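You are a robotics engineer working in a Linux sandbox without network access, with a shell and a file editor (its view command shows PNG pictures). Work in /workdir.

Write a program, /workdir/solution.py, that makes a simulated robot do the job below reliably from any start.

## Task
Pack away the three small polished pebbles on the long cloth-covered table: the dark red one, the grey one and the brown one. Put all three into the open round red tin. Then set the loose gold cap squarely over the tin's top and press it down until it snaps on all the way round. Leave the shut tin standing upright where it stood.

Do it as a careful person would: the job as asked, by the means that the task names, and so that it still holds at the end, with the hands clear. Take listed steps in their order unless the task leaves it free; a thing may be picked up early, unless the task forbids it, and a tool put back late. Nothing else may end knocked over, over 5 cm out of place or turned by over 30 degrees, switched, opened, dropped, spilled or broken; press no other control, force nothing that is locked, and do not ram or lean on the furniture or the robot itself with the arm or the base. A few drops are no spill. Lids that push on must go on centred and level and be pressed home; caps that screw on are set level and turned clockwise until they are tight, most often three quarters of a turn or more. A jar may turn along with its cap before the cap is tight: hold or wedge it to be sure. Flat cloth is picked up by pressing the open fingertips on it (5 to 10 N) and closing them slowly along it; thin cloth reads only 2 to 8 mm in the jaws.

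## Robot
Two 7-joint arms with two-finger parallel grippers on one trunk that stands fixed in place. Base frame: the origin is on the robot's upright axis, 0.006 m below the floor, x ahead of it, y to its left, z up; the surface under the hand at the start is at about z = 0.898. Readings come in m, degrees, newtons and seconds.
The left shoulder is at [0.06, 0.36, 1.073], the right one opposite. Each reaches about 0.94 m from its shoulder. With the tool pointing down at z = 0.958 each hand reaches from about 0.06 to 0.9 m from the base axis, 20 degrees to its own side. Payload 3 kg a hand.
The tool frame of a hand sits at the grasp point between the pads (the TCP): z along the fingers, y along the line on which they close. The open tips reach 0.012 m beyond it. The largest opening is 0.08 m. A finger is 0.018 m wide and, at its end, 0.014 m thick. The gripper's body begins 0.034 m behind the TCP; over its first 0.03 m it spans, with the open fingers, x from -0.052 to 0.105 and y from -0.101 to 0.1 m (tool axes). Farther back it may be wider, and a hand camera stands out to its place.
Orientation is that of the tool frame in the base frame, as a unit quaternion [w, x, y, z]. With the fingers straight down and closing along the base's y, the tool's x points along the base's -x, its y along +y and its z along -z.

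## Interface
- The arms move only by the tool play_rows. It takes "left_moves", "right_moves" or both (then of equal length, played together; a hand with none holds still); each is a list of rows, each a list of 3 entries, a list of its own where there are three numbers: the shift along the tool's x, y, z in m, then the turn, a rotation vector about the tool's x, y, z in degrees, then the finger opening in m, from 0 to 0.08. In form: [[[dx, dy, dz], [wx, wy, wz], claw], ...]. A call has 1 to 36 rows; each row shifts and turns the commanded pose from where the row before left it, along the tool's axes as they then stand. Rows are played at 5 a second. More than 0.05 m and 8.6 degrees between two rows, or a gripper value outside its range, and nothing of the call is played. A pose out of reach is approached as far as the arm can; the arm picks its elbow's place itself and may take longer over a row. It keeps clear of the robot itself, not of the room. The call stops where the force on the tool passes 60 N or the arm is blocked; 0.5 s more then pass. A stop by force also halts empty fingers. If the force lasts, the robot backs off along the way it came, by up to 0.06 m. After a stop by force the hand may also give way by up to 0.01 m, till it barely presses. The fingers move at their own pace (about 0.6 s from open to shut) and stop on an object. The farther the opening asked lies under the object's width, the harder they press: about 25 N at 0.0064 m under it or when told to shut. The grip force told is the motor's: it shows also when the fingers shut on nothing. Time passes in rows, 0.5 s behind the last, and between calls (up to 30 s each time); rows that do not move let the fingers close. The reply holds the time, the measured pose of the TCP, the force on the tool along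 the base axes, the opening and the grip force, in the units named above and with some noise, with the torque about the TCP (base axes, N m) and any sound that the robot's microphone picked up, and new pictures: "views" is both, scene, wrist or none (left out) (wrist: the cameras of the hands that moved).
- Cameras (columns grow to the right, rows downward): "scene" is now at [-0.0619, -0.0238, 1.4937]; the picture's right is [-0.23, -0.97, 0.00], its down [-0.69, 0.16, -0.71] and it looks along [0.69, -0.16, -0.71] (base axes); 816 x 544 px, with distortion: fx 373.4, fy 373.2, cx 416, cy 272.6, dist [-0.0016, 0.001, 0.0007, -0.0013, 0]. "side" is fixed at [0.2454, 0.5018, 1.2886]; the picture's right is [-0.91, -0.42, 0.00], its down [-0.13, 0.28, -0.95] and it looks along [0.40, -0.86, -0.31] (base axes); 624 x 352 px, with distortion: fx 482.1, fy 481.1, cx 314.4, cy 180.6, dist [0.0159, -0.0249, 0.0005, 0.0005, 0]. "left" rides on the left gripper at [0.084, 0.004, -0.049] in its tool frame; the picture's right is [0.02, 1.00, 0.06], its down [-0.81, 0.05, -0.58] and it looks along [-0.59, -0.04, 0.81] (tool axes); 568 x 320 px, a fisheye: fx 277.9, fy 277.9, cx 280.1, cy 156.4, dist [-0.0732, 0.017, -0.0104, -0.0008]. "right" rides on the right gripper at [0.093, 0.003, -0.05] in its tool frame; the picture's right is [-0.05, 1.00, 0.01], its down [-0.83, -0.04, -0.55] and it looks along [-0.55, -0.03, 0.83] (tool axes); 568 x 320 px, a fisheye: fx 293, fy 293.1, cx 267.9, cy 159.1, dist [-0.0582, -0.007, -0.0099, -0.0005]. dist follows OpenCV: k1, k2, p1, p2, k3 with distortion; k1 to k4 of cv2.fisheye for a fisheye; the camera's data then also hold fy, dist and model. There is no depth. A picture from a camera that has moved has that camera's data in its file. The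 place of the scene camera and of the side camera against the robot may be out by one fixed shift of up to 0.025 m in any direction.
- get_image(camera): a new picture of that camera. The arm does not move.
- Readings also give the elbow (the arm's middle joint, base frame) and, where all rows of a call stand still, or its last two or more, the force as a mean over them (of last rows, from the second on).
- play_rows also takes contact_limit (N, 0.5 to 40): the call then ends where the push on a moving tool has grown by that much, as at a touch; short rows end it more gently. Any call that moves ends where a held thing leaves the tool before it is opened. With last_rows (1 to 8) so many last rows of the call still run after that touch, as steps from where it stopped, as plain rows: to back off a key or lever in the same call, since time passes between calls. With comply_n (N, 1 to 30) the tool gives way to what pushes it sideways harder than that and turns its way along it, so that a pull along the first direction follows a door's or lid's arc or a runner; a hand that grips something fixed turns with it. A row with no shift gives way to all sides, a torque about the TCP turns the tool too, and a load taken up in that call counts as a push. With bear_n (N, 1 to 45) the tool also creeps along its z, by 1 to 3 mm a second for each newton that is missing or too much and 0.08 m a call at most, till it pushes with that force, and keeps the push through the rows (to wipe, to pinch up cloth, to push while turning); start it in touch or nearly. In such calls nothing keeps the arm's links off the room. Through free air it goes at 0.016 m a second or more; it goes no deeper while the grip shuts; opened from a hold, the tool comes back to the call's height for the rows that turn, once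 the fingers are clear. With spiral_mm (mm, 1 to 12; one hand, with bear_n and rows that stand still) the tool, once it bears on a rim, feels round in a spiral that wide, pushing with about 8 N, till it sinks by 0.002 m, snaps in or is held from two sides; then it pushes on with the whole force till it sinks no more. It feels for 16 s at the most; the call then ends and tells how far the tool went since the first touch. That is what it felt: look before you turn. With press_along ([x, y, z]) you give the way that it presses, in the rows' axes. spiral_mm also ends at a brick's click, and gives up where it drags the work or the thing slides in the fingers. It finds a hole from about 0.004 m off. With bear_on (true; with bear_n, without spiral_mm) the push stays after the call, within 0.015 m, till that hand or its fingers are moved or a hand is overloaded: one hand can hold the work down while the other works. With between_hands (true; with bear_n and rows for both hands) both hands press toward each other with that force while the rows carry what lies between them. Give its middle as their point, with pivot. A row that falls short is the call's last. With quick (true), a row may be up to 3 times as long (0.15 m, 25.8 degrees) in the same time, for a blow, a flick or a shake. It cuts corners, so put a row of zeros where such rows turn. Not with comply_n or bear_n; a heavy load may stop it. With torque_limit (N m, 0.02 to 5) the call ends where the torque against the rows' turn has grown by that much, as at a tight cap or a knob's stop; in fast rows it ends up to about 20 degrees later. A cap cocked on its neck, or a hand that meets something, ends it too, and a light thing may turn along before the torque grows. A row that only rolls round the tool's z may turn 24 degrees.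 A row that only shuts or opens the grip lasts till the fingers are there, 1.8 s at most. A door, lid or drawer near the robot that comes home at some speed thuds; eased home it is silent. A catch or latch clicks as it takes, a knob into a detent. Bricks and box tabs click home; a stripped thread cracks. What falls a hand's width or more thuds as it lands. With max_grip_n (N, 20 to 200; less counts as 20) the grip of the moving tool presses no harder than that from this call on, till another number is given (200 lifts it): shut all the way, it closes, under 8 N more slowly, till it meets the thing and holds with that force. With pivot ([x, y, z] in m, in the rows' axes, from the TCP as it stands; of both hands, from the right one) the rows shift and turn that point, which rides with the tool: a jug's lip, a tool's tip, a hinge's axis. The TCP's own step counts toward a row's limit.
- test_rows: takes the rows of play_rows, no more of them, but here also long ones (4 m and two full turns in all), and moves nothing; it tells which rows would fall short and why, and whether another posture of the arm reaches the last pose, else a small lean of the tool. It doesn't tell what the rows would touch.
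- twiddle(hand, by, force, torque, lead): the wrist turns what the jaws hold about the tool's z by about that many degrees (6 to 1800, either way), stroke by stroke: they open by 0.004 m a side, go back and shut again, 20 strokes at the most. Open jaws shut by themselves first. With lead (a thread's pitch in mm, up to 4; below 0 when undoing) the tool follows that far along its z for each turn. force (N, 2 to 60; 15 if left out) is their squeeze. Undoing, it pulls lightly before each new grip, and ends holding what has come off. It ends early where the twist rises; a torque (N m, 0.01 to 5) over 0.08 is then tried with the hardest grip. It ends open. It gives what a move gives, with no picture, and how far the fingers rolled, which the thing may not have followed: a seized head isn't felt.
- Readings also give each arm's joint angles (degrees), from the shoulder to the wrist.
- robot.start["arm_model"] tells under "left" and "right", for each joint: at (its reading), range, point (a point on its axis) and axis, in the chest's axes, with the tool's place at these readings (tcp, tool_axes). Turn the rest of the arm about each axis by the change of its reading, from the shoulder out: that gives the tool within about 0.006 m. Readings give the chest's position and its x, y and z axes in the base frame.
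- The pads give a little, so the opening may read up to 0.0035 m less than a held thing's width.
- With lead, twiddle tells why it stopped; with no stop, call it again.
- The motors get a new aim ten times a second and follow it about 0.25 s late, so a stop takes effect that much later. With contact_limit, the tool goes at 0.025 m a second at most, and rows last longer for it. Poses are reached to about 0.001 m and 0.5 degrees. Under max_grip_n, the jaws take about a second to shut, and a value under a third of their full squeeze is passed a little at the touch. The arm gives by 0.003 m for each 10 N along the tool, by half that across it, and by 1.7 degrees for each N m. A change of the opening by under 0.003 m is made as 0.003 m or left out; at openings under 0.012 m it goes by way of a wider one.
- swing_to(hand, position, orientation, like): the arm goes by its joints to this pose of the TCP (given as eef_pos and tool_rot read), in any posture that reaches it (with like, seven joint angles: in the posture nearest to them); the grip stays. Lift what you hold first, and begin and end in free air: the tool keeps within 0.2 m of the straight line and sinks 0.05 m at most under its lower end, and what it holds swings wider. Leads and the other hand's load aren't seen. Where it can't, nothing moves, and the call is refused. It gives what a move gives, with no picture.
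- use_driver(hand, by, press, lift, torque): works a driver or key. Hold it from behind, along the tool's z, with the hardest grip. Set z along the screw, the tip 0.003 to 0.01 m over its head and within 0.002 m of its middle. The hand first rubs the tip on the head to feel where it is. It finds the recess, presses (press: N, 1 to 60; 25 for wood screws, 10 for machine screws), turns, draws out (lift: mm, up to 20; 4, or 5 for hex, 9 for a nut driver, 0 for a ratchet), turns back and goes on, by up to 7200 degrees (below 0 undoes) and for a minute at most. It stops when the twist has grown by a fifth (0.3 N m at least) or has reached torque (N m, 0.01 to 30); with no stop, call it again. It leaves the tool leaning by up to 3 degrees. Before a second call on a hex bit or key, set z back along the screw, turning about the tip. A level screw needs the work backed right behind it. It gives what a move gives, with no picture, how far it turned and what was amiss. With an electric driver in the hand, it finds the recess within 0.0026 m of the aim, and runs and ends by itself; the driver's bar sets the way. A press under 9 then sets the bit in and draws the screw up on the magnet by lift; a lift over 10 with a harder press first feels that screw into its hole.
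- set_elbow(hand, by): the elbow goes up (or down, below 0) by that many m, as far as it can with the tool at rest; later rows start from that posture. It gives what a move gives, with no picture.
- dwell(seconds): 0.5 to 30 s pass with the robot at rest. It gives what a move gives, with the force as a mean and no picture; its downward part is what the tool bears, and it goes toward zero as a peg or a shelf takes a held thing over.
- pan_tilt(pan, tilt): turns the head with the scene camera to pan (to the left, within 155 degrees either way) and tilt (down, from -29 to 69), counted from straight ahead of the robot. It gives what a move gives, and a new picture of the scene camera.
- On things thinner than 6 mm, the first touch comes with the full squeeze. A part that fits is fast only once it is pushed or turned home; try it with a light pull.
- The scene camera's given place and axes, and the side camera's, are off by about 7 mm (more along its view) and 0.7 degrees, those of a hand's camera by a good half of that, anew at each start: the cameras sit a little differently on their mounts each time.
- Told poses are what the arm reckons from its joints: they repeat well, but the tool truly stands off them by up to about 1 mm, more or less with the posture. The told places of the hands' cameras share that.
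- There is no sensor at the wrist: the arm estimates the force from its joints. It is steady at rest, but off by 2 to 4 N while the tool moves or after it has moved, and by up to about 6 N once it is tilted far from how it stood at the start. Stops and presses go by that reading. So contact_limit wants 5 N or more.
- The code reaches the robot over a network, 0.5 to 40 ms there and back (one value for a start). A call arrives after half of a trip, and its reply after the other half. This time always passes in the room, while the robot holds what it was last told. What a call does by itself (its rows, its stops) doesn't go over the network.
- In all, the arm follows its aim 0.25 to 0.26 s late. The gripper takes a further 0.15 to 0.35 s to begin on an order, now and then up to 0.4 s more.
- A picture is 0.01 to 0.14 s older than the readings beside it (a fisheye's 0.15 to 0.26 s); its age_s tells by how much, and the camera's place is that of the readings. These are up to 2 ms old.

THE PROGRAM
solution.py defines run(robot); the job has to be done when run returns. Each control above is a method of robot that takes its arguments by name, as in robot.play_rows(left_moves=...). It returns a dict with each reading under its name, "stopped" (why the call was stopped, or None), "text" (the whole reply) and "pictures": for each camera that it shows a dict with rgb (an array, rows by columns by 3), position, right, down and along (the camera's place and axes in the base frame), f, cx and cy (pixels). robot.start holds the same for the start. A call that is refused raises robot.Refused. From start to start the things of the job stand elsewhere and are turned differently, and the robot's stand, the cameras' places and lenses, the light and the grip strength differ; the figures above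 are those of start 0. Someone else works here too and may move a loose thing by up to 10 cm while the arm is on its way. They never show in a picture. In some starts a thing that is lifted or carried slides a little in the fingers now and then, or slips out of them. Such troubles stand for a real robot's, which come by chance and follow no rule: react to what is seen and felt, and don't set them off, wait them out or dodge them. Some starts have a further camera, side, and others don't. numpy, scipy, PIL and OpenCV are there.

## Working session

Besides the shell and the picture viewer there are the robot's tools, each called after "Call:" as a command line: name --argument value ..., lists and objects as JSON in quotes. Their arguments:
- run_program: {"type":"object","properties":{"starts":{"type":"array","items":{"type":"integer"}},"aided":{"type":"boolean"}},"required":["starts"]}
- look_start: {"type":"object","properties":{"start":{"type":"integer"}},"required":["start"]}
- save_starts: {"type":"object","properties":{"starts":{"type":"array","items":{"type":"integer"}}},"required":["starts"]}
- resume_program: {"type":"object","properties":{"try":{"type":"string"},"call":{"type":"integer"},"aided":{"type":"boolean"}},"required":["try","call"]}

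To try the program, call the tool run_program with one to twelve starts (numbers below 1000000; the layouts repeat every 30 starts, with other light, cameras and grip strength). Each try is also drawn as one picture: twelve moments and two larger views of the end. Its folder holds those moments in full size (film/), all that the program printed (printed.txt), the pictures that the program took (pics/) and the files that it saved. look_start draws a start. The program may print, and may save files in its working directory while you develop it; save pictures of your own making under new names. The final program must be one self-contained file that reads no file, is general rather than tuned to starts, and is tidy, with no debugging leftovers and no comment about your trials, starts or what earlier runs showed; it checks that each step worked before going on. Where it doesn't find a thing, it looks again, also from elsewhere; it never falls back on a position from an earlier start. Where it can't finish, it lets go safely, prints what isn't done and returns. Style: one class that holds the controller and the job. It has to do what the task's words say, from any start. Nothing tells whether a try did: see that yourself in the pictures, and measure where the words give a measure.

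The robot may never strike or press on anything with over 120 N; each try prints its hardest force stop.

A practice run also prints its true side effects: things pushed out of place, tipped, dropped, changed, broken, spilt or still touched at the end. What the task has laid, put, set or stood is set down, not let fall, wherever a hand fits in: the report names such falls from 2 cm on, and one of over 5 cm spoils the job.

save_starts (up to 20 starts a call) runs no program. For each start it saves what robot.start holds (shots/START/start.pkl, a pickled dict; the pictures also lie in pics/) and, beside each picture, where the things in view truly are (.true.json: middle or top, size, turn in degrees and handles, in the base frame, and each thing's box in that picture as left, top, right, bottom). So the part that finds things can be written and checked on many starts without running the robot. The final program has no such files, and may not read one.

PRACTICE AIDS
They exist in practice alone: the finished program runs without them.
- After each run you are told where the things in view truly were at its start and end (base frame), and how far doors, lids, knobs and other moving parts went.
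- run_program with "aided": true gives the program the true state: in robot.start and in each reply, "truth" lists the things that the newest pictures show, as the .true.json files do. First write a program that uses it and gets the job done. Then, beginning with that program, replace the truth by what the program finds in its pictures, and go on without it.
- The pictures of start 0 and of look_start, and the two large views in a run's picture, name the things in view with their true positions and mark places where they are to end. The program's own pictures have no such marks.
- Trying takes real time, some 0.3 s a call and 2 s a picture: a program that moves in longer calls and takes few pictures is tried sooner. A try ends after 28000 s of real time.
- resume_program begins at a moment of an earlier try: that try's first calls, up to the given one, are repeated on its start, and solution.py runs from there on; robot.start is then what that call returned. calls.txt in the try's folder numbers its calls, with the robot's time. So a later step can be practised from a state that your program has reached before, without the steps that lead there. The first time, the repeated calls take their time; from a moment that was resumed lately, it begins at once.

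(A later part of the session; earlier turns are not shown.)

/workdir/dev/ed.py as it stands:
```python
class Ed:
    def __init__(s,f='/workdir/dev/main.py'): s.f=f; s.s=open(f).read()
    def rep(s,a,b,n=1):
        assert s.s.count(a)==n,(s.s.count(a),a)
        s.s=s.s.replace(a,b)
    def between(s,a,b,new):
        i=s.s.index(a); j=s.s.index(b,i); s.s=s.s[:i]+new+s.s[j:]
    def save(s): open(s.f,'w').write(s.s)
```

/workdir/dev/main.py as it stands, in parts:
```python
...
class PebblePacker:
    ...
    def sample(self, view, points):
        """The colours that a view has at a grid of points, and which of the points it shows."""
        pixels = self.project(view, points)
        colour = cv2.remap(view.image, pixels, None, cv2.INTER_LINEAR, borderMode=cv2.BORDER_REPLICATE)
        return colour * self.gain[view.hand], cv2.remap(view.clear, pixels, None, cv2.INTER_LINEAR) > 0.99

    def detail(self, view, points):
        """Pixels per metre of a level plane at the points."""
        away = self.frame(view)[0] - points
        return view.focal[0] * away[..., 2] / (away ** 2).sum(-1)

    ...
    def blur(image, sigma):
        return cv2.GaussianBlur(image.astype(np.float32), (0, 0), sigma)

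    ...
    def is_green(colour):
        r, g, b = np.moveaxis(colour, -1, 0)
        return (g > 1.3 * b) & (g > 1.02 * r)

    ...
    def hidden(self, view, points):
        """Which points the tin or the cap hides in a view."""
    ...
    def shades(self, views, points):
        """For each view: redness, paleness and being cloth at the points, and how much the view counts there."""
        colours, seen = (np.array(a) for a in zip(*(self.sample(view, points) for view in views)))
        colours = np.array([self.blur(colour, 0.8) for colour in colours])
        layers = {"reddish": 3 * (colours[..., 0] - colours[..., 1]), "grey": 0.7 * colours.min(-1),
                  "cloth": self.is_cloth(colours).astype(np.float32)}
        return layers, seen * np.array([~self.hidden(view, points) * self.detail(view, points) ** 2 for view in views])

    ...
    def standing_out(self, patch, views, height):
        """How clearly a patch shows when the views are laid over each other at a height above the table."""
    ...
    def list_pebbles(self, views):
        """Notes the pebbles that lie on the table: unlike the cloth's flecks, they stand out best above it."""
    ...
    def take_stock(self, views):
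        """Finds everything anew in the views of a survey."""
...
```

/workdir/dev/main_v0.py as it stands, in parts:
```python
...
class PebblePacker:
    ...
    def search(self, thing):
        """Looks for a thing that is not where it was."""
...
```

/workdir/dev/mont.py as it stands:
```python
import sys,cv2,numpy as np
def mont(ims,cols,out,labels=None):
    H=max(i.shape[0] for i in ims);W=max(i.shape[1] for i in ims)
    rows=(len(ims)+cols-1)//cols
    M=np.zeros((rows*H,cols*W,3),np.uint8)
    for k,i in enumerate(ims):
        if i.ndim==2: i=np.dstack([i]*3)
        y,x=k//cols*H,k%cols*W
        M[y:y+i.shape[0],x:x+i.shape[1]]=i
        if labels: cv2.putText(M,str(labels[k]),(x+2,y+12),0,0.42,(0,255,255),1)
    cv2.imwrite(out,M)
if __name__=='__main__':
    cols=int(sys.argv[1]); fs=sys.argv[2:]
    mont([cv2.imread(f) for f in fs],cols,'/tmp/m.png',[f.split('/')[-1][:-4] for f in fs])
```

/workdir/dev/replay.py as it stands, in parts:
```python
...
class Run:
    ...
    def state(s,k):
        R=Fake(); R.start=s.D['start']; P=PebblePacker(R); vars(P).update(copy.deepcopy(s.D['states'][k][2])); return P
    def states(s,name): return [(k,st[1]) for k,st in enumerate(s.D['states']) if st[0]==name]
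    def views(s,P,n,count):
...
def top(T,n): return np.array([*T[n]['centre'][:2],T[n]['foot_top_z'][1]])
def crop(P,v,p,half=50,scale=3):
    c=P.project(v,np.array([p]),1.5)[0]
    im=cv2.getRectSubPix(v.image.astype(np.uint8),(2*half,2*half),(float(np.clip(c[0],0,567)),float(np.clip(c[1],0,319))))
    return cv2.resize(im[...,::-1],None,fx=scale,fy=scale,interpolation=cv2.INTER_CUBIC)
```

View /tmp/m.png

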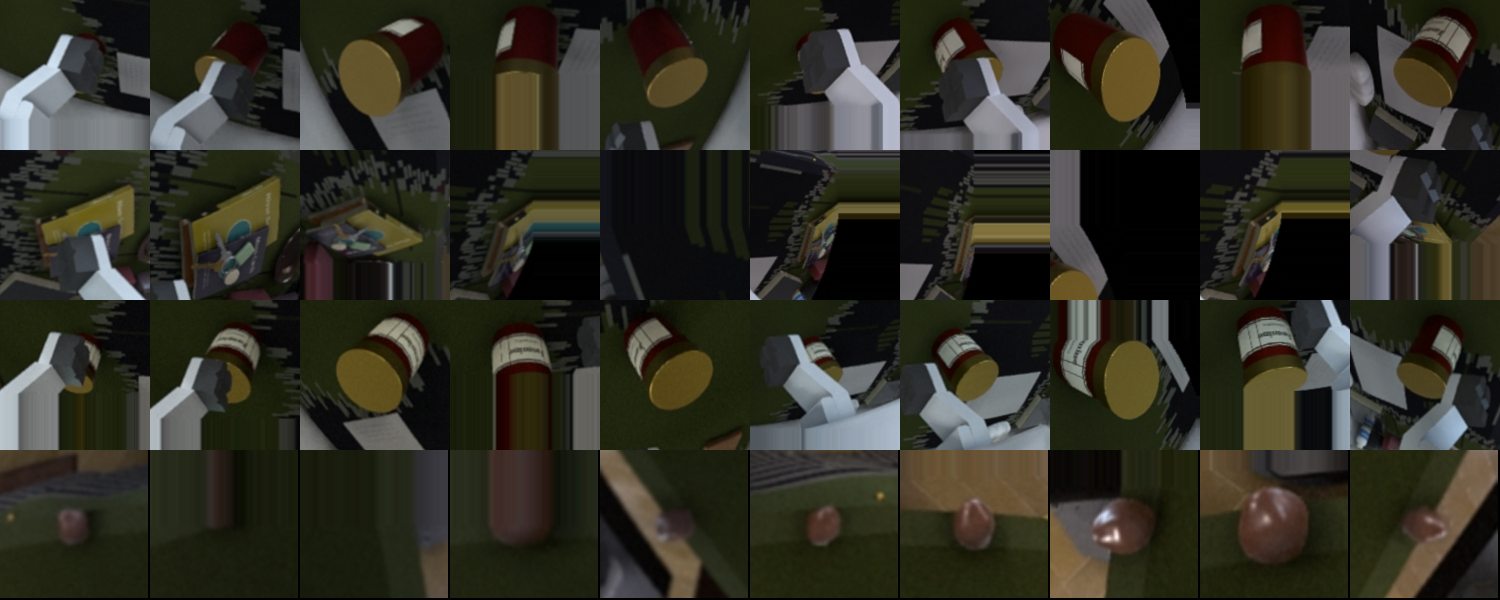

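```bash
cd /workdir && cat >> dev/replay.py <<'EOF'
import json,re
def layout(name):
    T={}
    for f in glob.glob('/workdir/shots/%d/pics/*.true.json'%(int(re.search(r'start(\d+)',name)[1])%30)):
        J=json.load(open(f))
        for t in (J if isinstance(J,list) else J.get('things',[])):
            if t['name']!='lid' or (t['size'][0]>0.05 and t['centre'][1]<0.3): T[t['name']]=t
    return T
EOF
cat > dev/mkset.py <<'EOF'
from replay import *
import os
os.makedirs('/tmp/sv',exist_ok=True)
for d in sys.argv[1:]:
    name=d.split('/')[-1]; r=Run(name); T=layout(name)
    for i,(k,n) in enumerate(r.states('take_stock')[:5]):
        if i==0: continue
        P=r.state(k); idx=[j for j in range(n) if r.log[j][0]=='get_image']
        V=r.views(P,n,10 if int(name[:3])<12 else 12); P.robot=None
        for v in V: v.image=v.image.astype(np.uint8); v.clear=v.clear.astype(np.uint8)
        P.now={a:b for a,b in P.now.items() if a!='pictures'}
        pickle.dump((P,V,T),open('/tmp/sv/%s_%d.pkl'%(name,i),'wb'))
    print(name,[n[:4] for n in T if 'pebble' in n or n in('lid','tea tin')],end='; ')
EOF
cat >> dev/replay.py <<'EOF'
def load(f):
    P,V,T=pickle.load(open(f,'rb'))
    for v in V: v.image=v.image.astype(np.float32); v.clear=v.clear.astype(np.float32)
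    if not hasattr(P,'vain_searches'): P.vain_searches=0
    return P,V,T
def which(p,T):
    for n in T:
        if 'pebble' in n and np.linalg.norm(p.top[:2]-T[n]['centre'][:2])<0.015: return n[:4]
    return 'F'
EOF
./py dev/mkset.py runs/008_* runs/010_start{2,4,6,7,12} runs/011_*; cat > /tmp/a.py <<'EOF'
from replay import *
tr=[];fa=[]
for f in sorted(glob.glob('/tmp/sv/*_1.pkl')):
    P,V,T=load(f); P.take_stock(V)
    for p in P.ranked:
        if p.kind!='grey': continue
        v=max(V,key=lambda v:P.sample(v,p.top[None,None])[1].item()*P.detail(v,p.top))
        im=np.clip(crop(P,v,p.top-[0,0,.01],36,2)*P.gain[v.hand][::-1]*60,0,255).astype(np.uint8)
        (fa if which(p,T)=='F' else tr).append((p.score,im,'%s %.2f %s'%(f[17:-6],p.score,p.top[:2])))
fa.sort(key=lambda x:-x[0]); A=tr+fa[:22]
mont([a[1] for a in A],10,'/tmp/m.png',[a[2] for a in A])
EOF
./py /tmp/a.py
```

```text
008_start0 ['garn', 'tea ', 'quar', 'jasp', 'lid']; 010_start2 ['garn', 'tea ', 'quar', 'jasp', 'lid']; 010_start4 ['garn', 'tea ', 'quar', 'jasp', 'lid']; 010_start6 ['garn', 'tea ', 'quar', 'jasp']; 010_start7 ['garn', 'tea ', 'quar', 'jasp', 'lid']; 010_start12 ['garn', 'tea ', 'quar', 'jasp', 'lid']; 011_start31 ['garn', 'tea ', 'quar', 'jasp', 'lid']; 011_start33 ['garn', 'tea ', 'quar', 'jasp', 'lid']; 011_start35 ['garn', 'tea ', 'quar', 'jasp', 'lid']; 011_start38 ['garn', 'tea ', 'quar', 'jasp', 'lid']; 011_start39 ['garn', 'tea ', 'quar', 'jasp', 'lid']; 011_start40 ['garn', 'tea ', 'quar', 'jasp', 'lid']; 011_start41 ['garn', 'tea ', 'quar', 'jasp']; 011_start42 ['garn', 'tea ', 'quar', 'jasp', 'lid']; 011_start43 ['garn', 'tea ', 'quar', 'jasp']; 011_start45 ['garn', 'tea ', 'quar', 'jasp']; 011_start46 ['garn', 'tea ', 'quar', 'jasp']; 011_start49 ['garn', 'tea ', 'quar',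 'jasp', 'lid']; 
```

View /tmp/m.png

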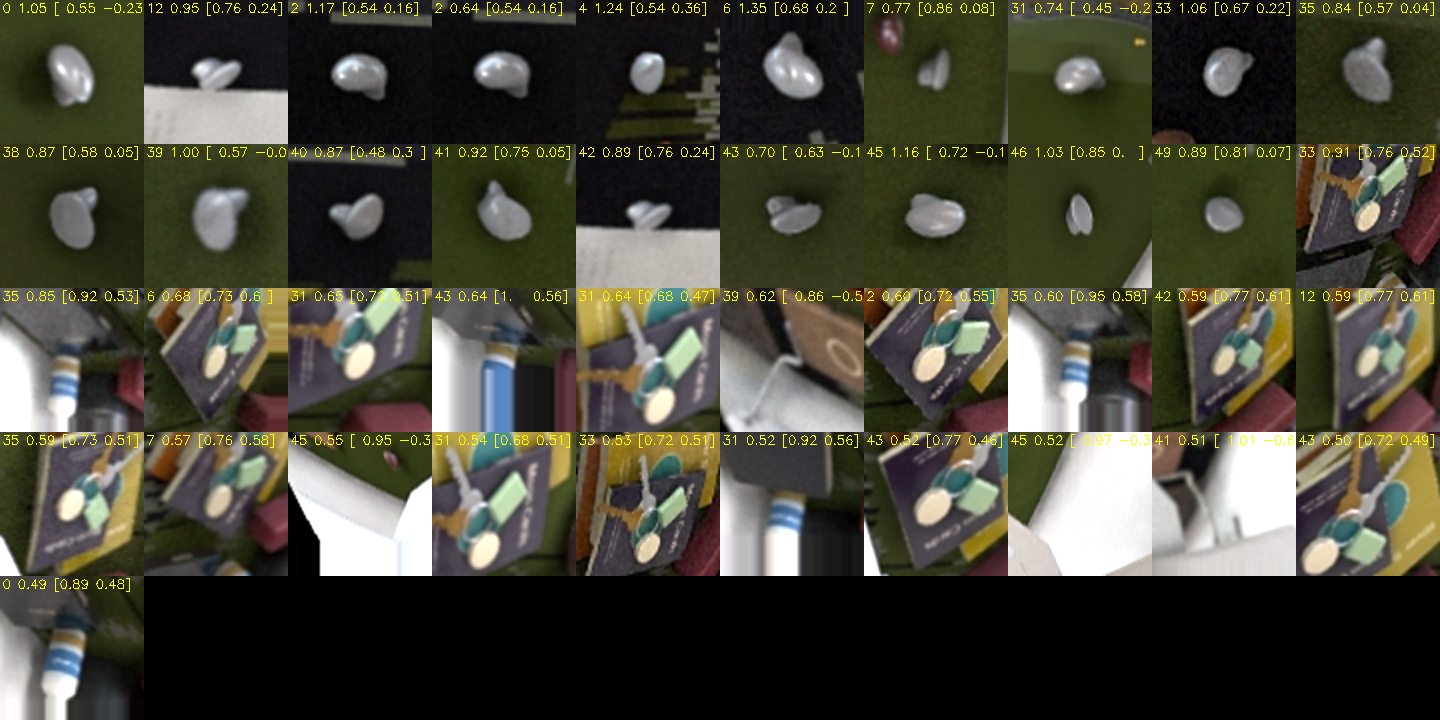

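```bash
cd /workdir && ./py - <<'EOF'
from ed import Ed
e=Ed()
e.between('    def shades(self','    def fuse','''    def shades(self, views, points):
        """For each view: how red, pale, blue and like bare cloth the points are, and how much it counts there."""
        colours, seen = (np.array(a) for a in zip(*(self.sample(view, points) for view in views)))
        colours = np.array([self.blur(colour, 0.8) for colour in colours])
        r, g, b = np.moveaxis(colours, -1, 0)
        bare = self.is_green(colours) & (g < 1.8) | (colours.max(-1) < 0.7)
        layers = {"reddish": 4 * np.maximum(r - g - 0.8 * np.maximum(g - b, 0), 0), "grey": 0.7 * colours.min(-1),
                  "blue": b / (np.maximum(r, g) + 0.01), "bare": bare.astype(np.float32)}
        return layers, seen * np.array([~self.hidden(view, points) * self.detail(view, points) ** 2 for view in views])

''')
e.rep("red, pale, cloth = self.fuse","red, pale, blue, bare = self.fuse")
e.between('''                labels = cv2.connectedComponents''','    def standing_out','''                labels = cv2.connectedComponents((lift > share * contrast).astype(np.uint8))[1]
                patch = labels == labels[peak]
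                away = cv2.distanceTransform((~patch).astype(np.uint8), cv2.DIST_L2, 3) * step
                peaks[away < 0.006] = 0
                spots = points[patch][:, :2]
                narrow, long = 4 * np.sqrt(np.abs(np.linalg.eigvalsh(np.cov(spots.T))))
                tint = np.median(red[patch]) / (np.median(pale[patch]) + 0.07)
                if 0.013 < narrow and 0.018 < long < 0.045:
                    shape = np.exp(-(np.log(np.sqrt(narrow * long) / 0.024) / 0.45) ** 2) * min(1, 1.5 * narrow / long)
                    found.append(SimpleNamespace(
                        kind=kind, top=np.append(spots.mean(0), self.table + self.PEBBLE_HEIGHT), radius=long / 2,
                        height=self.PEBBLE_HEIGHT, up=self.UP, outline=spots - spots.mean(0),
                        score=contrast * shape, f=[contrast,narrow*1e3,long*1e3,tint,np.median(pale[patch]),np.median(blue[patch]),bare[(away > 0.005) & (away < 0.016)].mean(),bare[(away > 0.005) & (away < 0.035)].mean()]))
        return found

''')
e.rep("            patch.score = np.sqrt","            patch.f+=[raised,raised/flat,raised/self.standing_out(patch, views,0.04)]\n            patch.score = np.sqrt")
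e.save()
EOF
cat > /tmp/a.py <<'EOF'
from replay import *
A=[]
for f in sorted(glob.glob('/tmp/sv/*_[12].pkl')):
    P,V,T=load(f)
    if f.endswith('1.pkl'): P.take_stock(V)
    else: P.list_pebbles(V)
    got=[which(p,T)+p.kind[0] for p in P.ranked]
    if f.endswith('1.pkl') and not {'garnr','jaspr','quarg'}<=set(got): print('MISS',f,got)
    for p in P.ranked: A.append((f[8:-4],which(p,T) if f.endswith('1.pkl') or '41' in f else 'F',p))
pickle.dump(A,open('/tmp/cands.pkl','wb'))
print('contrast narrow long tint pale blue bare16 bare35 raised r/flat r/high score')
for kind,names in(('grey',['quar']),('reddish',['garn']),('reddish',['jasp']),('grey',['garn','jasp'])):
    F=np.array([p.f+[p.score] for _,w,p in A if p.kind==kind and w in names]); print(kind,names,len(F))
    if len(F): print(np.percentile(F,[0,10,50,100],axis=0))
for kind,c in(('grey',16),('reddish',8)):
    for n,w,p in sorted([a for a in A if a[1]=='F' and a[2].kind==kind],key=lambda a:-a[2].score)[:c]: print(n[9:],p.top[:2],np.array(p.f+[p.score]))
EOF
./py /tmp/a.py
```

```text
MISS /tmp/sv/011_start41_1.pkl ['Fr', 'jaspr', 'quarg', 'Fr', 'Fg', 'Fg', 'Fr', 'jaspg', 'Fg', 'Fg', 'Fg', 'Fg', 'Fg', 'Fg', 'Fg', 'Fg', 'Fg', 'Fg', 'Fg', 'Fg']
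contrast narrow long tint pale blue bare16 bare35 raised r/flat r/high score
grey ['quar'] 19
[[  0.47  17.05  23.74   0.     1.18   0.97   0.66   0.61   0.66   0.92   1.62   0.64]
 [  0.77  18.63  26.25   0.     1.26   0.98   0.84   0.8    0.66   1.08   2.01   0.74]
 [  1.31  19.85  28.93   0.     1.52   1.     1.     0.97   0.8    1.27   2.44   0.96]
 [  1.64  24.3   34.95   0.05   1.9    1.03   1.     1.     1.12   1.91 165.76   1.35]]
reddish ['garn'] 17
[[   0.91   17.01   21.15    1.36    0.54    0.58    0.76    0.82    0.85    1.      2.2     0.78]
 [   1.03   17.45   22.67    1.55    0.56    0.6     0.94    0.95    0.91    1.08    2.44    0.9 ]
 [   1.34   19.57   24.51    2.11    0.61    0.66    0.98    0.99    1.12    1.23    3.79    1.2 ]
 [   1.69   22.24   28.37    2.98    0.85    0.76    1.      1.      1.4     1.52 1356.52    1.47]]
reddish ['jasp'] 19
[[  0.6   19.17  22.7    0.73   0.59   0.57   0.37   0.54   0.46   1.15   1.9    0.44]
 [  0.88  20.41  23.52   0.98   0.71   0.59   0.54   0.58   0.64   1.18   2.32   0.74]
 [  1.05  21.65  26.37   1.22   0.8    0.63   0.93   0.9    0.8    1.28   4.16   0.91]
 [  1.32  25.2   42.66   1.59   1.     0.7    1.     1.     1.08   1.84 972.73   1.19]]
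grey ['garn', 'jasp'] 22
[[  0.43  17.68  22.77   0.71   0.61   0.58   0.31   0.47   0.3    1.14   1.1    0.36]
 [  0.44  19.03  23.41   0.96   0.7    0.62   0.58   0.56   0.32   1.19   1.88   0.38]
 [  0.56  21.85  27.76   1.31   0.79   0.65   0.94   0.96   0.47   1.32   3.59   0.48]
 [  0.92  24.76  35.56   1.8    1.01   0.8    1.     1.     0.78   2.6  481.66   0.85]]
45_1 [ 1.   -0.57] [   2.8    20.98   27.1     0.01    2.81    1.03    0.      0.      1.26    1.92 1256.73    1.87]
45_2 [ 0.98 -0.59] [   2.73   22.42   26.22    0.      2.75    1.03    0.      0.      1.19    1.72 1185.6     1.8 ]
45_1 [ 0.97 -0.43] [   2.68   24.74   31.97    0.07    2.69    0.99    0.      0.      1.18    1.63 1181.46    1.67]
45_2 [ 0.94 -0.43] [  2.26  24.67  34.26   0.07   2.26   0.99   0.     0.     0.94   1.5  939.41   1.33]
35_1 [0.92 0.53] [ 1.26 21.99 26.83  0.    1.67  0.9   0.41  0.36  0.74  2.43  1.78  0.97]
4_1 [0.66 0.57] [ 1.71 17.19 27.99  0.    2.37  0.75  0.    0.    0.61  1.49  4.34  0.96]
33_1 [0.76 0.52] [ 1.44 27.6  33.21  0.    2.03  0.79  0.08  0.16  0.78  1.84  4.09  0.93]
39_2 [0.79 0.44] [ 1.38 20.84 28.93  0.    1.89  0.8   0.    0.02  0.61  1.67 10.84  0.92]
33_2 [0.76 0.52] [ 1.38 26.92 31.6   0.    1.92  0.79  0.11  0.19  0.73  1.19  7.77  0.91]
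45_1 [ 0.95 -0.38] [ 2.62 14.17 18.13  0.05  2.69  1.01  0.    0.    0.7   1.15 44.8   0.91]
39_1 [0.79 0.44] [ 1.46 20.62 29.49  0.    1.93  0.81  0.    0.05  0.57  1.49 14.91  0.91]
41_1 [ 1.01 -0.6 ] [ 1.24 19.57 26.95  0.    2.62  1.    0.    0.    0.64  1.33  0.84  0.89]
35_2 [ 0.9  -0.33] [ 1.31 21.12 28.93  0.    1.79  0.96  0.07  0.2   0.59  1.3   0.69  0.88]
4_2 [0.66 0.57] [ 1.56 15.43 29.19  0.    2.42  0.76  0.    0.    0.66  1.3   4.04  0.87]
35_1 [0.95 0.58] [ 1.2  25.35 31.44  0.    2.05  1.01  0.25  0.31  0.69  2.05  1.21  0.85]
43_1 [1.   0.56] [  1.32  25.79  35.44   0.     2.15   1.05   0.24   0.21   0.68   2.25 682.59   0.83]
43_2 [0.93 0.6 ] [   2.15   23.3    30.78    4.63    0.51    0.62    0.32    0.41    1.22    2.04 1218.44    1.57]
41_1 [ 0.61 -0.11] [ 1.37 20.84 29.72  2.27  0.64  0.66  1.    1.    1.42  1.35  5.26  1.39]
43_1 [0.92 0.59] [   1.28   19.23   24.84    4.04    0.49    0.61    0.29    0.36    1.11    2.73 1112.99    1.17]
0_2 [0.61 0.45] [ 2.03 32.58 34.18  4.97  0.32  0.5   0.03  0.23  0.88  0.91 11.31  0.93]
0_1 [0.61 0.46] [ 1.88 29.52 32.25  5.42  0.25  0.47  0.06  0.22  0.78  0.87  3.47  0.9 ]
41_1 [0.5  0.59] [ 1.78 29.47 37.36  4.79  0.26  0.47  0.02  0.2   0.86  0.95  8.85  0.9 ]
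41_2 [0.5 0.6] [ 2.05 30.7  39.06  4.69  0.3   0.49  0.02  0.22  0.86  0.94  8.75  0.89]
43_2 [0.65 0.54] [  1.11  18.22  28.42   3.72   0.3    0.55   0.02   0.11   0.76   0.98 196.72   0.88]
```

```bash
cd /workdir && wc -l dev/main.py && sed -n 1,420p dev/main.py
```

```text
1054 dev/main.py
"""Packs three pebbles into a tin and presses the tin's cap on."""
from types import SimpleNamespace

import cv2
import numpy as np
from scipy.optimize import least_squares
from scipy.spatial.transform import Rotation


class PebblePacker:
    """The controller and the job.

    A pose is (x, y, z, yaw, pitch) of the TCP, in m and degrees; its jaws always close level.
    A thing is an upright cylinder: kind, top (the middle of its top), radius, height and up.
    Colours are scaled so that white is neutral and the green of the cloth's green is 1.
    A step that did not work raises RuntimeError; the job then looks again and repeats it.
    """

    SIDES = {"left": 1, "right": -1}
    UP = np.array([0.0, 0.0, 1.0])
    OPEN = 0.08
    TIP = 0.012
    FINGER = 0.018
    FINGERS_ACROSS = 0.043
    FIELD = np.array([[0.36, -0.62], [1.08, 0.62]])
    CELL = 0.01
    TIN_HEIGHT_PER_RADIUS = 2.68
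    CAP_HEIGHT_PER_RADIUS = 0.48
    PEBBLES = {"reddish": 2, "grey": 1}
    PEBBLE_HEIGHT = 0.019
    HARDEST_PRESS = 50.0
    NAMES = {"tin": "tin", "cap": "cap", "reddish": "red or brown pebble", "grey": "grey pebble"}

    def __init__(self, robot):
        self.robot = robot
        self.now = robot.start
        self.arms = {hand: self.read_arm(robot.start["arm_model"][hand]) for hand in self.SIDES}
        self.aim = {hand: self.measured(hand) for hand in self.SIDES}
        self.claw = dict.fromkeys(self.SIDES, self.OPEN)
        self.mount = {hand: np.zeros(6) for hand in self.SIDES}
        self.gain = {}
        self.hand = None
        self.held = self.hold = None
        self.table = None
        self.table_felt = False
        self.front = self.wall = self.relief = None
        self.tin = self.cap = None
        self.pebbles = []
        self.wanted = dict(self.PEBBLES)
        self.vain_searches = 0
        self.failed, self.lost_by_tin = [], []
        self.snapped = False

    # ---- Moving the arms

    def read_arm(self, model):
        points = np.array(model["point"])
        along = np.array(model["tool_axes"][2])
        wrist = np.array(model["tcp"]) - points[5]
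        turns = np.sort(-np.sign(along @ model["axis"][6]) * np.array(model["range"][6]))
        return SimpleNamespace(
            shoulder=points[1] + self.now["chest position"],
            length=np.linalg.norm(points[3] - points[1]) + np.linalg.norm(points[5] - points[3]),
            hand=wrist @ along, crank=np.linalg.norm(np.cross(wrist, along)), turns=turns)

    @staticmethod
    def axes(pose):
        angles = np.asarray(pose, float)[..., 3:] * (1, -1)
        return Rotation.from_euler("ZY", angles, degrees=True).as_matrix() * (-1, 1, -1)

    @staticmethod
    def placed(pose, place):
        return np.concatenate([place, pose[3:]])

    @staticmethod
    def at_height(pose, z):
        return np.array([pose[0], pose[1], z, pose[3], pose[4]])

    def measured(self, hand):
        w, x, y, z = self.now[hand + "_tool_rot"]
        return np.array(self.now[hand + "_eef_pos"]), Rotation.from_quat([x, y, z, w]).as_matrix()

    def width(self):
        return self.now[self.hand + "_grip_width"]

    def force(self):
        return np.array(self.now[self.hand + "_contact_force"])

    def bearing(self, hand, place):
        away = np.asarray(place)[..., :2] - self.arms[hand].shoulder[:2]
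        return np.degrees(np.arctan2(away[..., 1], away[..., 0]))

    def pose(self, hand=None):
        """The commanded pose, its yaw counted the way the wrist is wound."""
        hand = hand or self.hand
        place, axes = self.aim[hand]
        yaw, pitch, _ = Rotation.from_matrix(axes * (-1, 1, -1)).as_euler("ZYX", degrees=True)
        middle = self.bearing(hand, place) + self.arms[hand].turns.mean()
        return np.array([*place, middle + (yaw - middle + 180) % 360 - 180, -pitch])

    def play(self, rows, **options):
        """Plays rows with the working hand; False if they were stopped."""
        for first in range(0, len(rows), 36):
            self.now = self.robot.play_rows(**{self.hand + "_moves": rows[first:first + 36]}, **options)
            self.snapped |= "snap" in str(self.now.get("heard"))
            if self.now["stopped"]:
                self.aim[self.hand] = self.measured(self.hand)
                break
        if self.held and (self.width() < 0.5 * self.held.radius or "left the tool" in str(self.now["stopped"])):
            lost, self.held = self.held, None
            if self.apart(self.measured(self.hand)[0], self.tin.top) < 0.1:
                self.lost_by_tin.append(lost.kind)
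            raise RuntimeError(f"the {self.NAMES[lost.kind]} slipped out of the fingers")
        return not self.now["stopped"]

    def rest(self, count):
        return [[[0, 0, 0], [0, 0, 0], self.claw[self.hand]]] * count

    @staticmethod
    def line(start, end, step=0.03):
        count = int(max(np.linalg.norm((end - start)[:3]) / step, np.linalg.norm((end - start)[3:]) / 7)) + 1
        return np.linspace(start, end, count + 1)[1:]

    def follow(self, poses, pressing=False, **options):
        """Takes the working hand through the poses; False if it did not get to the last."""
        place, axes = self.aim[self.hand]
        rows = []
        for pose in poses:
            turn = Rotation.from_matrix(axes.T @ self.axes(pose)).as_rotvec(degrees=True)
            turn /= max(1, np.linalg.norm(turn) / 8.5)
            rows.append([((pose[:3] - place) @ axes).tolist(), turn.tolist(), self.claw[self.hand]])
            place, axes = pose[:3], axes @ Rotation.from_rotvec(turn, degrees=True).as_matrix()
        self.aim[self.hand] = place, axes
        if not self.play(rows + self.rest(2), **options):
            return False
        reached, turned = self.measured(self.hand)
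        if not pressing and (np.linalg.norm(reached - place) > 0.005 or np.abs(turned - axes).max() > 0.04):
            self.aim[self.hand] = reached, turned
            return False
        return True

    def move(self, pose, step=0.03, **options):
        return self.follow(self.line(self.pose(), np.asarray(pose, float), step), **options)

    def creep(self, pose, step=0.005, limit=6):
        """A slow move that ends at a touch; False if it did. A stop is a touch if another try gets no farther."""
        for _ in range(4):
            before = self.measured(self.hand)[0]
            if self.move(pose, step, contact_limit=limit):
                return True
            if np.linalg.norm(self.measured(self.hand)[0] - before) < 0.0008:
                break
        return False

    def settle(self, pose):
        """Trims what the joints' friction left between the tool and the pose."""
        for _ in range(4):
            error = self.measured(self.hand)[0] - pose[:3]
            if np.linalg.norm(error[:2]) < 0.0005 and abs(error[2]) < 0.001:
                return
            self.aim[self.hand] = pose[:3] + 0.8 * error, self.aim[self.hand][1]
            self.move(pose)

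    def grip(self, opening):
        self.claw[self.hand] = float(min(opening, self.OPEN))
        for _ in range(4):
            before = self.width()
            self.play(self.rest(2))
            if abs(self.width() - self.claw[self.hand]) < 0.001 or abs(self.width() - before) < 0.0005:
                return

    def let_go(self, gap):
        self.held = None
        self.grip(self.width() + gap)

    # ---- Choosing poses and ways

    def links(self, hand, poses):
        """For each pose: the wrist's place, and the reach that the arm has to spare."""
        arm, along = self.arms[hand], self.axes(poses)[..., 2]
        out = poses[..., :3] - arm.hand * along - arm.shoulder
        across = out - along * (out * along).sum(-1, keepdims=True)
        out = out - arm.crank * across / np.linalg.norm(across, axis=-1, keepdims=True)
        return arm.shoulder + out, arm.length - np.linalg.norm(out, axis=-1)

    def balls(self, hand, poses, opening):
        """Middles and radii of balls that cover the fingers (the first four), hand, camera and forearm."""
        tool = [(0, side * (opening / 2 + y), z, r) for side in (-1, 1)
                for y, z, r in ((0.008, 0.002, 0.01), (0.016, -0.02, 0.014))]
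        tool += [(x, y, z, 0.018) for x in (-0.013, 0.013) for z in (-0.052, -0.085)
                 for y in np.linspace(-0.085, 0.085, 9)]
        tool += [(-0.036, 0, -0.066, 0.021), (0.06, 0, -0.085, 0.014), (0.098, 0, -0.061, 0.028),
                 (0, 0, -0.14, 0.06), (0, 0, -0.207, 0.06)]
        tool = np.array(tool)
        wrist = self.links(hand, poses)[0][:, None]
        forearm = wrist + np.linspace(0, 0.36, 5)[:, None] * (self.arms[hand].shoulder + 0.12 * self.UP - wrist)
        middles = poses[:, None, :3] + tool[:, :3] @ self.axes(poses).transpose(0, 2, 1)
        return np.concatenate([middles, forearm], 1), np.append(tool[:, 3], [0.065] * 5)

    def things(self):
        return [t for t in (self.tin, self.cap, *self.pebbles) if t and t is not self.held]

    def clearance(self, hand, poses, opening, spared=()):
        """For each pose: the least gap to table, wall and things, and how deep it dips into other clutter."""
        middles, radii = self.balls(hand, poses, opening)
        gaps = [(middles[..., 2] - radii - self.table)[:, 4:],
                self.wall[2] - middles[..., :2] @ self.wall[:2] - radii - 0.008]
        for thing in self.things():
            if not any(thing is other for other in spared):
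                beside = np.linalg.norm(middles[..., :2] - thing.top[:2], axis=-1) - thing.radius
                above = middles[..., 2] - thing.top[2]
                gaps.append(np.hypot(np.maximum(beside, 0), np.maximum(above, 0)) - radii)
        cells = np.rint((middles[..., :2] - self.FIELD[0]) / self.CELL).astype(int)
        cells = np.clip(cells, 0, np.array(self.relief.shape) - 1)
        dips = self.table + self.relief[cells[..., 0], cells[..., 1]] - (middles[..., 2] - radii)
        return np.concatenate(gaps, 1).min(1), np.maximum(dips, 0).max(1)

    def tip_depth(self, pitch):
        """How far the lowest edge of the fingertips lies under the TCP."""
        pitch = np.radians(np.abs(pitch))
        return self.TIP * np.cos(pitch) + self.FINGER / 2 * np.sin(pitch)

    def travel_height(self):
        return self.table + (self.tin.height if self.tin else 0.11) + 0.05

    def choices(self, hand, point, opening, spared=(), pitch=None):
        """All poses with the fingertips' lowest edge level with the point, and what speaks against each."""
        low, high = self.arms[hand].turns + (15, -15) + self.bearing(hand, point)
        pitches = np.arange(-45.0, 16, 5) if pitch is None else pitch
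        yaw, pitch = (a.ravel() for a in np.meshgrid(np.linspace(low, high, 50), pitches))
        poses = np.column_stack([np.tile(point[:2], (len(yaw), 1)), point[2] + self.tip_depth(pitch), yaw, pitch])
        raised = poses.copy()
        raised[:, 2] = np.maximum(self.travel_height(), poses[:, 2] + 0.02)
        spare = np.minimum(self.links(hand, poses)[1], self.links(hand, raised)[1])
        gap, dip = self.clearance(hand, poses, opening, spared)
        cost = (np.abs(pitch) / 12 + np.maximum(pitch, 0) / 12 + np.abs(yaw - self.pose(hand)[3]) / 200
                + 1200 * np.maximum(0.055 - spare, 0) ** 2 + 300 * np.maximum(0.015 - gap, 0)
                + 60 * dip + 0.3 * (hand != self.hand))
        for other, failed in self.failed:
            cost += 3 * (other == hand) * np.exp(-(((poses - failed) / (0.04, 0.04, 0.2, 35, 15)) ** 2).sum(1))
        return poses, np.where((spare > 0.004) & (gap > 0.001), cost, np.inf)

    def best_pose(self, hands, point, opening, spared=(), pitch=None):
        options = []
        for hand in hands:
            poses, cost = self.choices(hand, point, opening, spared, pitch)
            options.append((cost.min(), hand, poses[cost.argmin()]))
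        cost, hand, pose = min(options, key=lambda option: option[0])
        if np.isinf(cost):
            raise RuntimeError(f"no hand gets to {np.round(point, 3)}")
        return hand, pose

    def plan_grasp(self, thing):
        """Hand, pose and opening to take a thing with, and whether that hand then gets it to the tin."""
        is_cap = thing.kind == "cap"
        point = np.append(thing.top[:2], max(thing.top[2] - thing.height, self.table) + 0.0025)
        options = []
        for hand in self.SIDES:
            ends, end_cost = self.choices(hand, self.tin.top - 0.01 * is_cap * self.UP, 0.03, (thing, self.tin))
            for opening in (self.OPEN,) if is_cap else (0.052, 0.04):
                poses, cost = self.choices(hand, point, opening, (thing,))
                if is_cap:
                    onward = np.where(poses[:, 4, None] == ends[:, 4], end_cost, np.inf).min(1)
                else:
                    onward = np.full(len(poses), 0.3 * end_cost.min())
                    widths = np.ptp(thing.outline @ self.axes(poses)[:, :2, 1].T, axis=0)
                    cost = cost + 300 * (widths - widths.min()) + 1.0 * (opening < 0.05)
                cost = cost + np.minimum(onward, 9)
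                best = cost.argmin()
                options.append((cost[best], hand, poses[best], opening, onward[best] < 9))
        cost, *plan = min(options, key=lambda option: option[0])
        if np.isinf(cost):
            raise RuntimeError(f"no hand gets at the {self.NAMES[thing.kind]}")
        return plan

    def within_reach(self, pose):
        """The pose, drawn toward the shoulder as far as it has to be."""
        pose = np.array(pose, float)
        for _ in range(40):
            if self.links(self.hand, pose)[1] > 0.003:
                break
            pose[:2] += 0.01 * (self.arms[self.hand].shoulder[:2] - pose[:2])
        return pose

    def rise(self):
        if self.pose()[2] < self.travel_height() - 0.003:
            self.move(self.within_reach(self.at_height(self.pose(), self.travel_height())), 0.02)

    def travel(self, pose):
        """Goes over everything on the table to above the pose; turns in the open if there is no room on the way."""
        self.rise()
        start, end = self.pose(), self.at_height(pose, max(pose[2], self.travel_height()))
        way = self.line(start, end)
        gaps = self.clearance(self.hand, np.vstack([start, way]), self.claw[self.hand])[0]
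        if self.links(self.hand, way)[1].min() < 0.003 or gaps.min() < min(0.015, gaps[0], gaps[-1]) - 0.002:
            y = 0.12 * self.SIDES[self.hand]
            edge = (self.front[2] - self.front[1] * y) / self.front[0]
            turn_at = (edge + 0.1, y, self.travel_height() + 0.02)
            stops = [start, self.placed(start, turn_at), self.placed(end, turn_at), end]
            way = [self.within_reach(p) for a, b in zip(stops, stops[1:]) for p in self.line(a, b)]
        if not self.follow(way):
            self.fail(pose, "the hand did not get where it was sent")

    def fail(self, pose, reason):
        """Gives up a step, and marks its pose so that the next attempt chooses another."""
        self.failed.append((self.hand, pose))
        raise RuntimeError(reason)

    def park(self):
        if self.hand:
            self.rise()
            side = self.SIDES[self.hand]
            if self.pose()[0] > 0.63 or side * self.pose()[1] < 0:
                self.move(self.placed(self.pose(), (0.52, 0.2 * side, self.table + 0.22)), 0.04)
            self.move((0.38, 0.34 * side, self.table + 0.3, 0, 0), 0.04)
            self.hand = None

    def use(self, hand):
        if hand != self.hand:
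            self.park()
            self.hand = hand

    def free_spot(self):
        """A point on bare cloth, well away from all things, as near to both shoulders as may be."""
        points = self.grid(self.FIELD, self.CELL, self.table)
        bare = (self.relief == 0) & self.on_table(points)
        room = cv2.distanceTransform(bare.astype(np.uint8), cv2.DIST_L2, 3) * self.CELL
        for thing in self.things():
            away = np.linalg.norm(points[..., :2] - thing.top[:2], axis=-1)
            room = np.minimum(room, away - thing.radius - thing.height)
        far = np.max([np.linalg.norm(points - arm.shoulder, axis=-1) for arm in self.arms.values()], 0)
        return points.reshape(-1, 3)[np.argmin(far + 20 * np.maximum(0.07 - room, 0))]

    # ---- Cameras

    def look(self):
        """A picture of the working hand's camera, with its fingers masked."""
        picture = self.robot.get_image(camera=self.hand)["pictures"][self.hand]
        axes = Rotation.from_matrix(np.column_stack([picture[k] for k in ("right", "down", "along")])).as_matrix()
        view = SimpleNamespace(
            hand=self.hand, image=picture["rgb"].astype(np.float32), place=np.array(picture["position"]), axes=axes,
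            focal=(picture["f"], picture["fy"]), centre=(picture["cx"], picture["cy"]),
            lens=[*picture["dist"][3::-1], 1], clear=np.ones(picture["rgb"].shape[:2], np.float32))
        place, tool = self.measured(self.hand)
        profile = ((-0.004, 0.016), (0.021, 0.016), (0.034, -0.02), (0.034, -0.035), (0.0, -0.035))
        for side in (-1, 1):
            corners = np.array([(x, side * (self.width() / 2 + y), z) for x in (-0.013, 0.013) for y, z in profile])
            pixels = self.project(view, place + corners @ tool.T, np.pi)
            cv2.fillConvexPoly(view.clear, cv2.convexHull(pixels.astype(np.int32)), 0)
        return view

    def frame(self, view):
        """The camera's place and axes, corrected for how it sits on its mount."""
        error = self.mount[view.hand]
        return view.place + view.axes @ error[:3], view.axes @ Rotation.from_rotvec(error[3:]).as_matrix()

    def project(self, view, points, widest=1.03):
        eye, axes = self.frame(view)
        local = ((points - eye) @ axes).astype(np.float32)
        off = np.hypot(local[..., 0], local[..., 1]) + 1e-9
        angle = np.arctan2(off, local[..., 2])
        bent = np.where(angle < widest, angle * np.polyval(view.lens, np.minimum(angle, 1.15) ** 2), 20)
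        return (local[..., :2] * (bent / off)[..., None] * view.focal + view.centre).astype(np.float32)

    def sample(self, view, points):
        """The colours that a view has at a grid of points, and which of the points it shows."""
        pixels = self.project(view, points)
        colour = cv2.remap(view.image, pixels, None, cv2.INTER_LINEAR, borderMode=cv2.BORDER_REPLICATE)
        return colour * self.gain[view.hand], cv2.remap(view.clear, pixels, None, cv2.INTER_LINEAR) > 0.99

    def detail(self, view, points):
        """Pixels per metre of a level plane at the points."""
        away = self.frame(view)[0] - points
        return view.focal[0] * away[..., 2] / (away ** 2).sum(-1)

    @staticmethod
    def grid(field, step, z):
        x, y = np.meshgrid(*(np.arange(low, high, step) for low, high in zip(*field)), indexing="ij")
        return np.dstack([x, y, np.full_like(x, z)])

    @staticmethod
    def around(point, reach):
        return np.array([point[:2] - reach, point[:2] + reach])

    @staticmethod
    def blur(image, sigma):
        return cv2.GaussianBlur(image.astype(np.float32), (0, 0), sigma)

    def balance(self, views):
        """Sets each camera's colour gains from the white things and the green cloth that it sees."""
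        for hand in self.SIDES:
            colours = np.vstack([self.blur(v.image, 1)[::3, ::3].reshape(-1, 3) for v in views if v.hand == hand])
            least, most = colours.min(1), colours.max(1)
            pale = (most < 250) & (least > 0.7 * most)
            white = np.median(colours[pale & (least > 0.6 * np.percentile(least[pale], 99))], 0)
            colours = colours / white
            green = np.median(colours[self.is_green(colours) & (colours[:, 1] > 0.1), 1])
            self.gain[hand] = (1 / (white * green)).astype(np.float32)

    @staticmethod
    def is_green(colour):
        r, g, b = np.moveaxis(colour, -1, 0)
        return (g > 1.3 * b) & (g > 1.02 * r)

    @staticmethod
    def is_cloth(colour):
        r, g, b = np.moveaxis(colour, -1, 0)
        return (r < 1.08 * g + 0.1) & (b < g + 0.3) & (g < 2.3)

    @staticmethod
    def likeness(kind, colour):
        """From 0 to 1: how much colours are the tin's red or the cap's gold."""
        r, g, b = np.moveaxis(colour, -1, 0)
        if kind == "tin":
            return np.clip((r - 1.8 * np.maximum(g, b)) / (0.3 * r + 0.05), 0, 1)
        return np.clip(np.min([(r - 0.98 * g) / 0.14, (1.9 * g - r) / 0.3, (0.78 * g - b) / 0.15], 0) / (g + 0.2), 0, 1)

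    # ---- The table, and how the cameras sit

    def texture(self, view, points, step):
```

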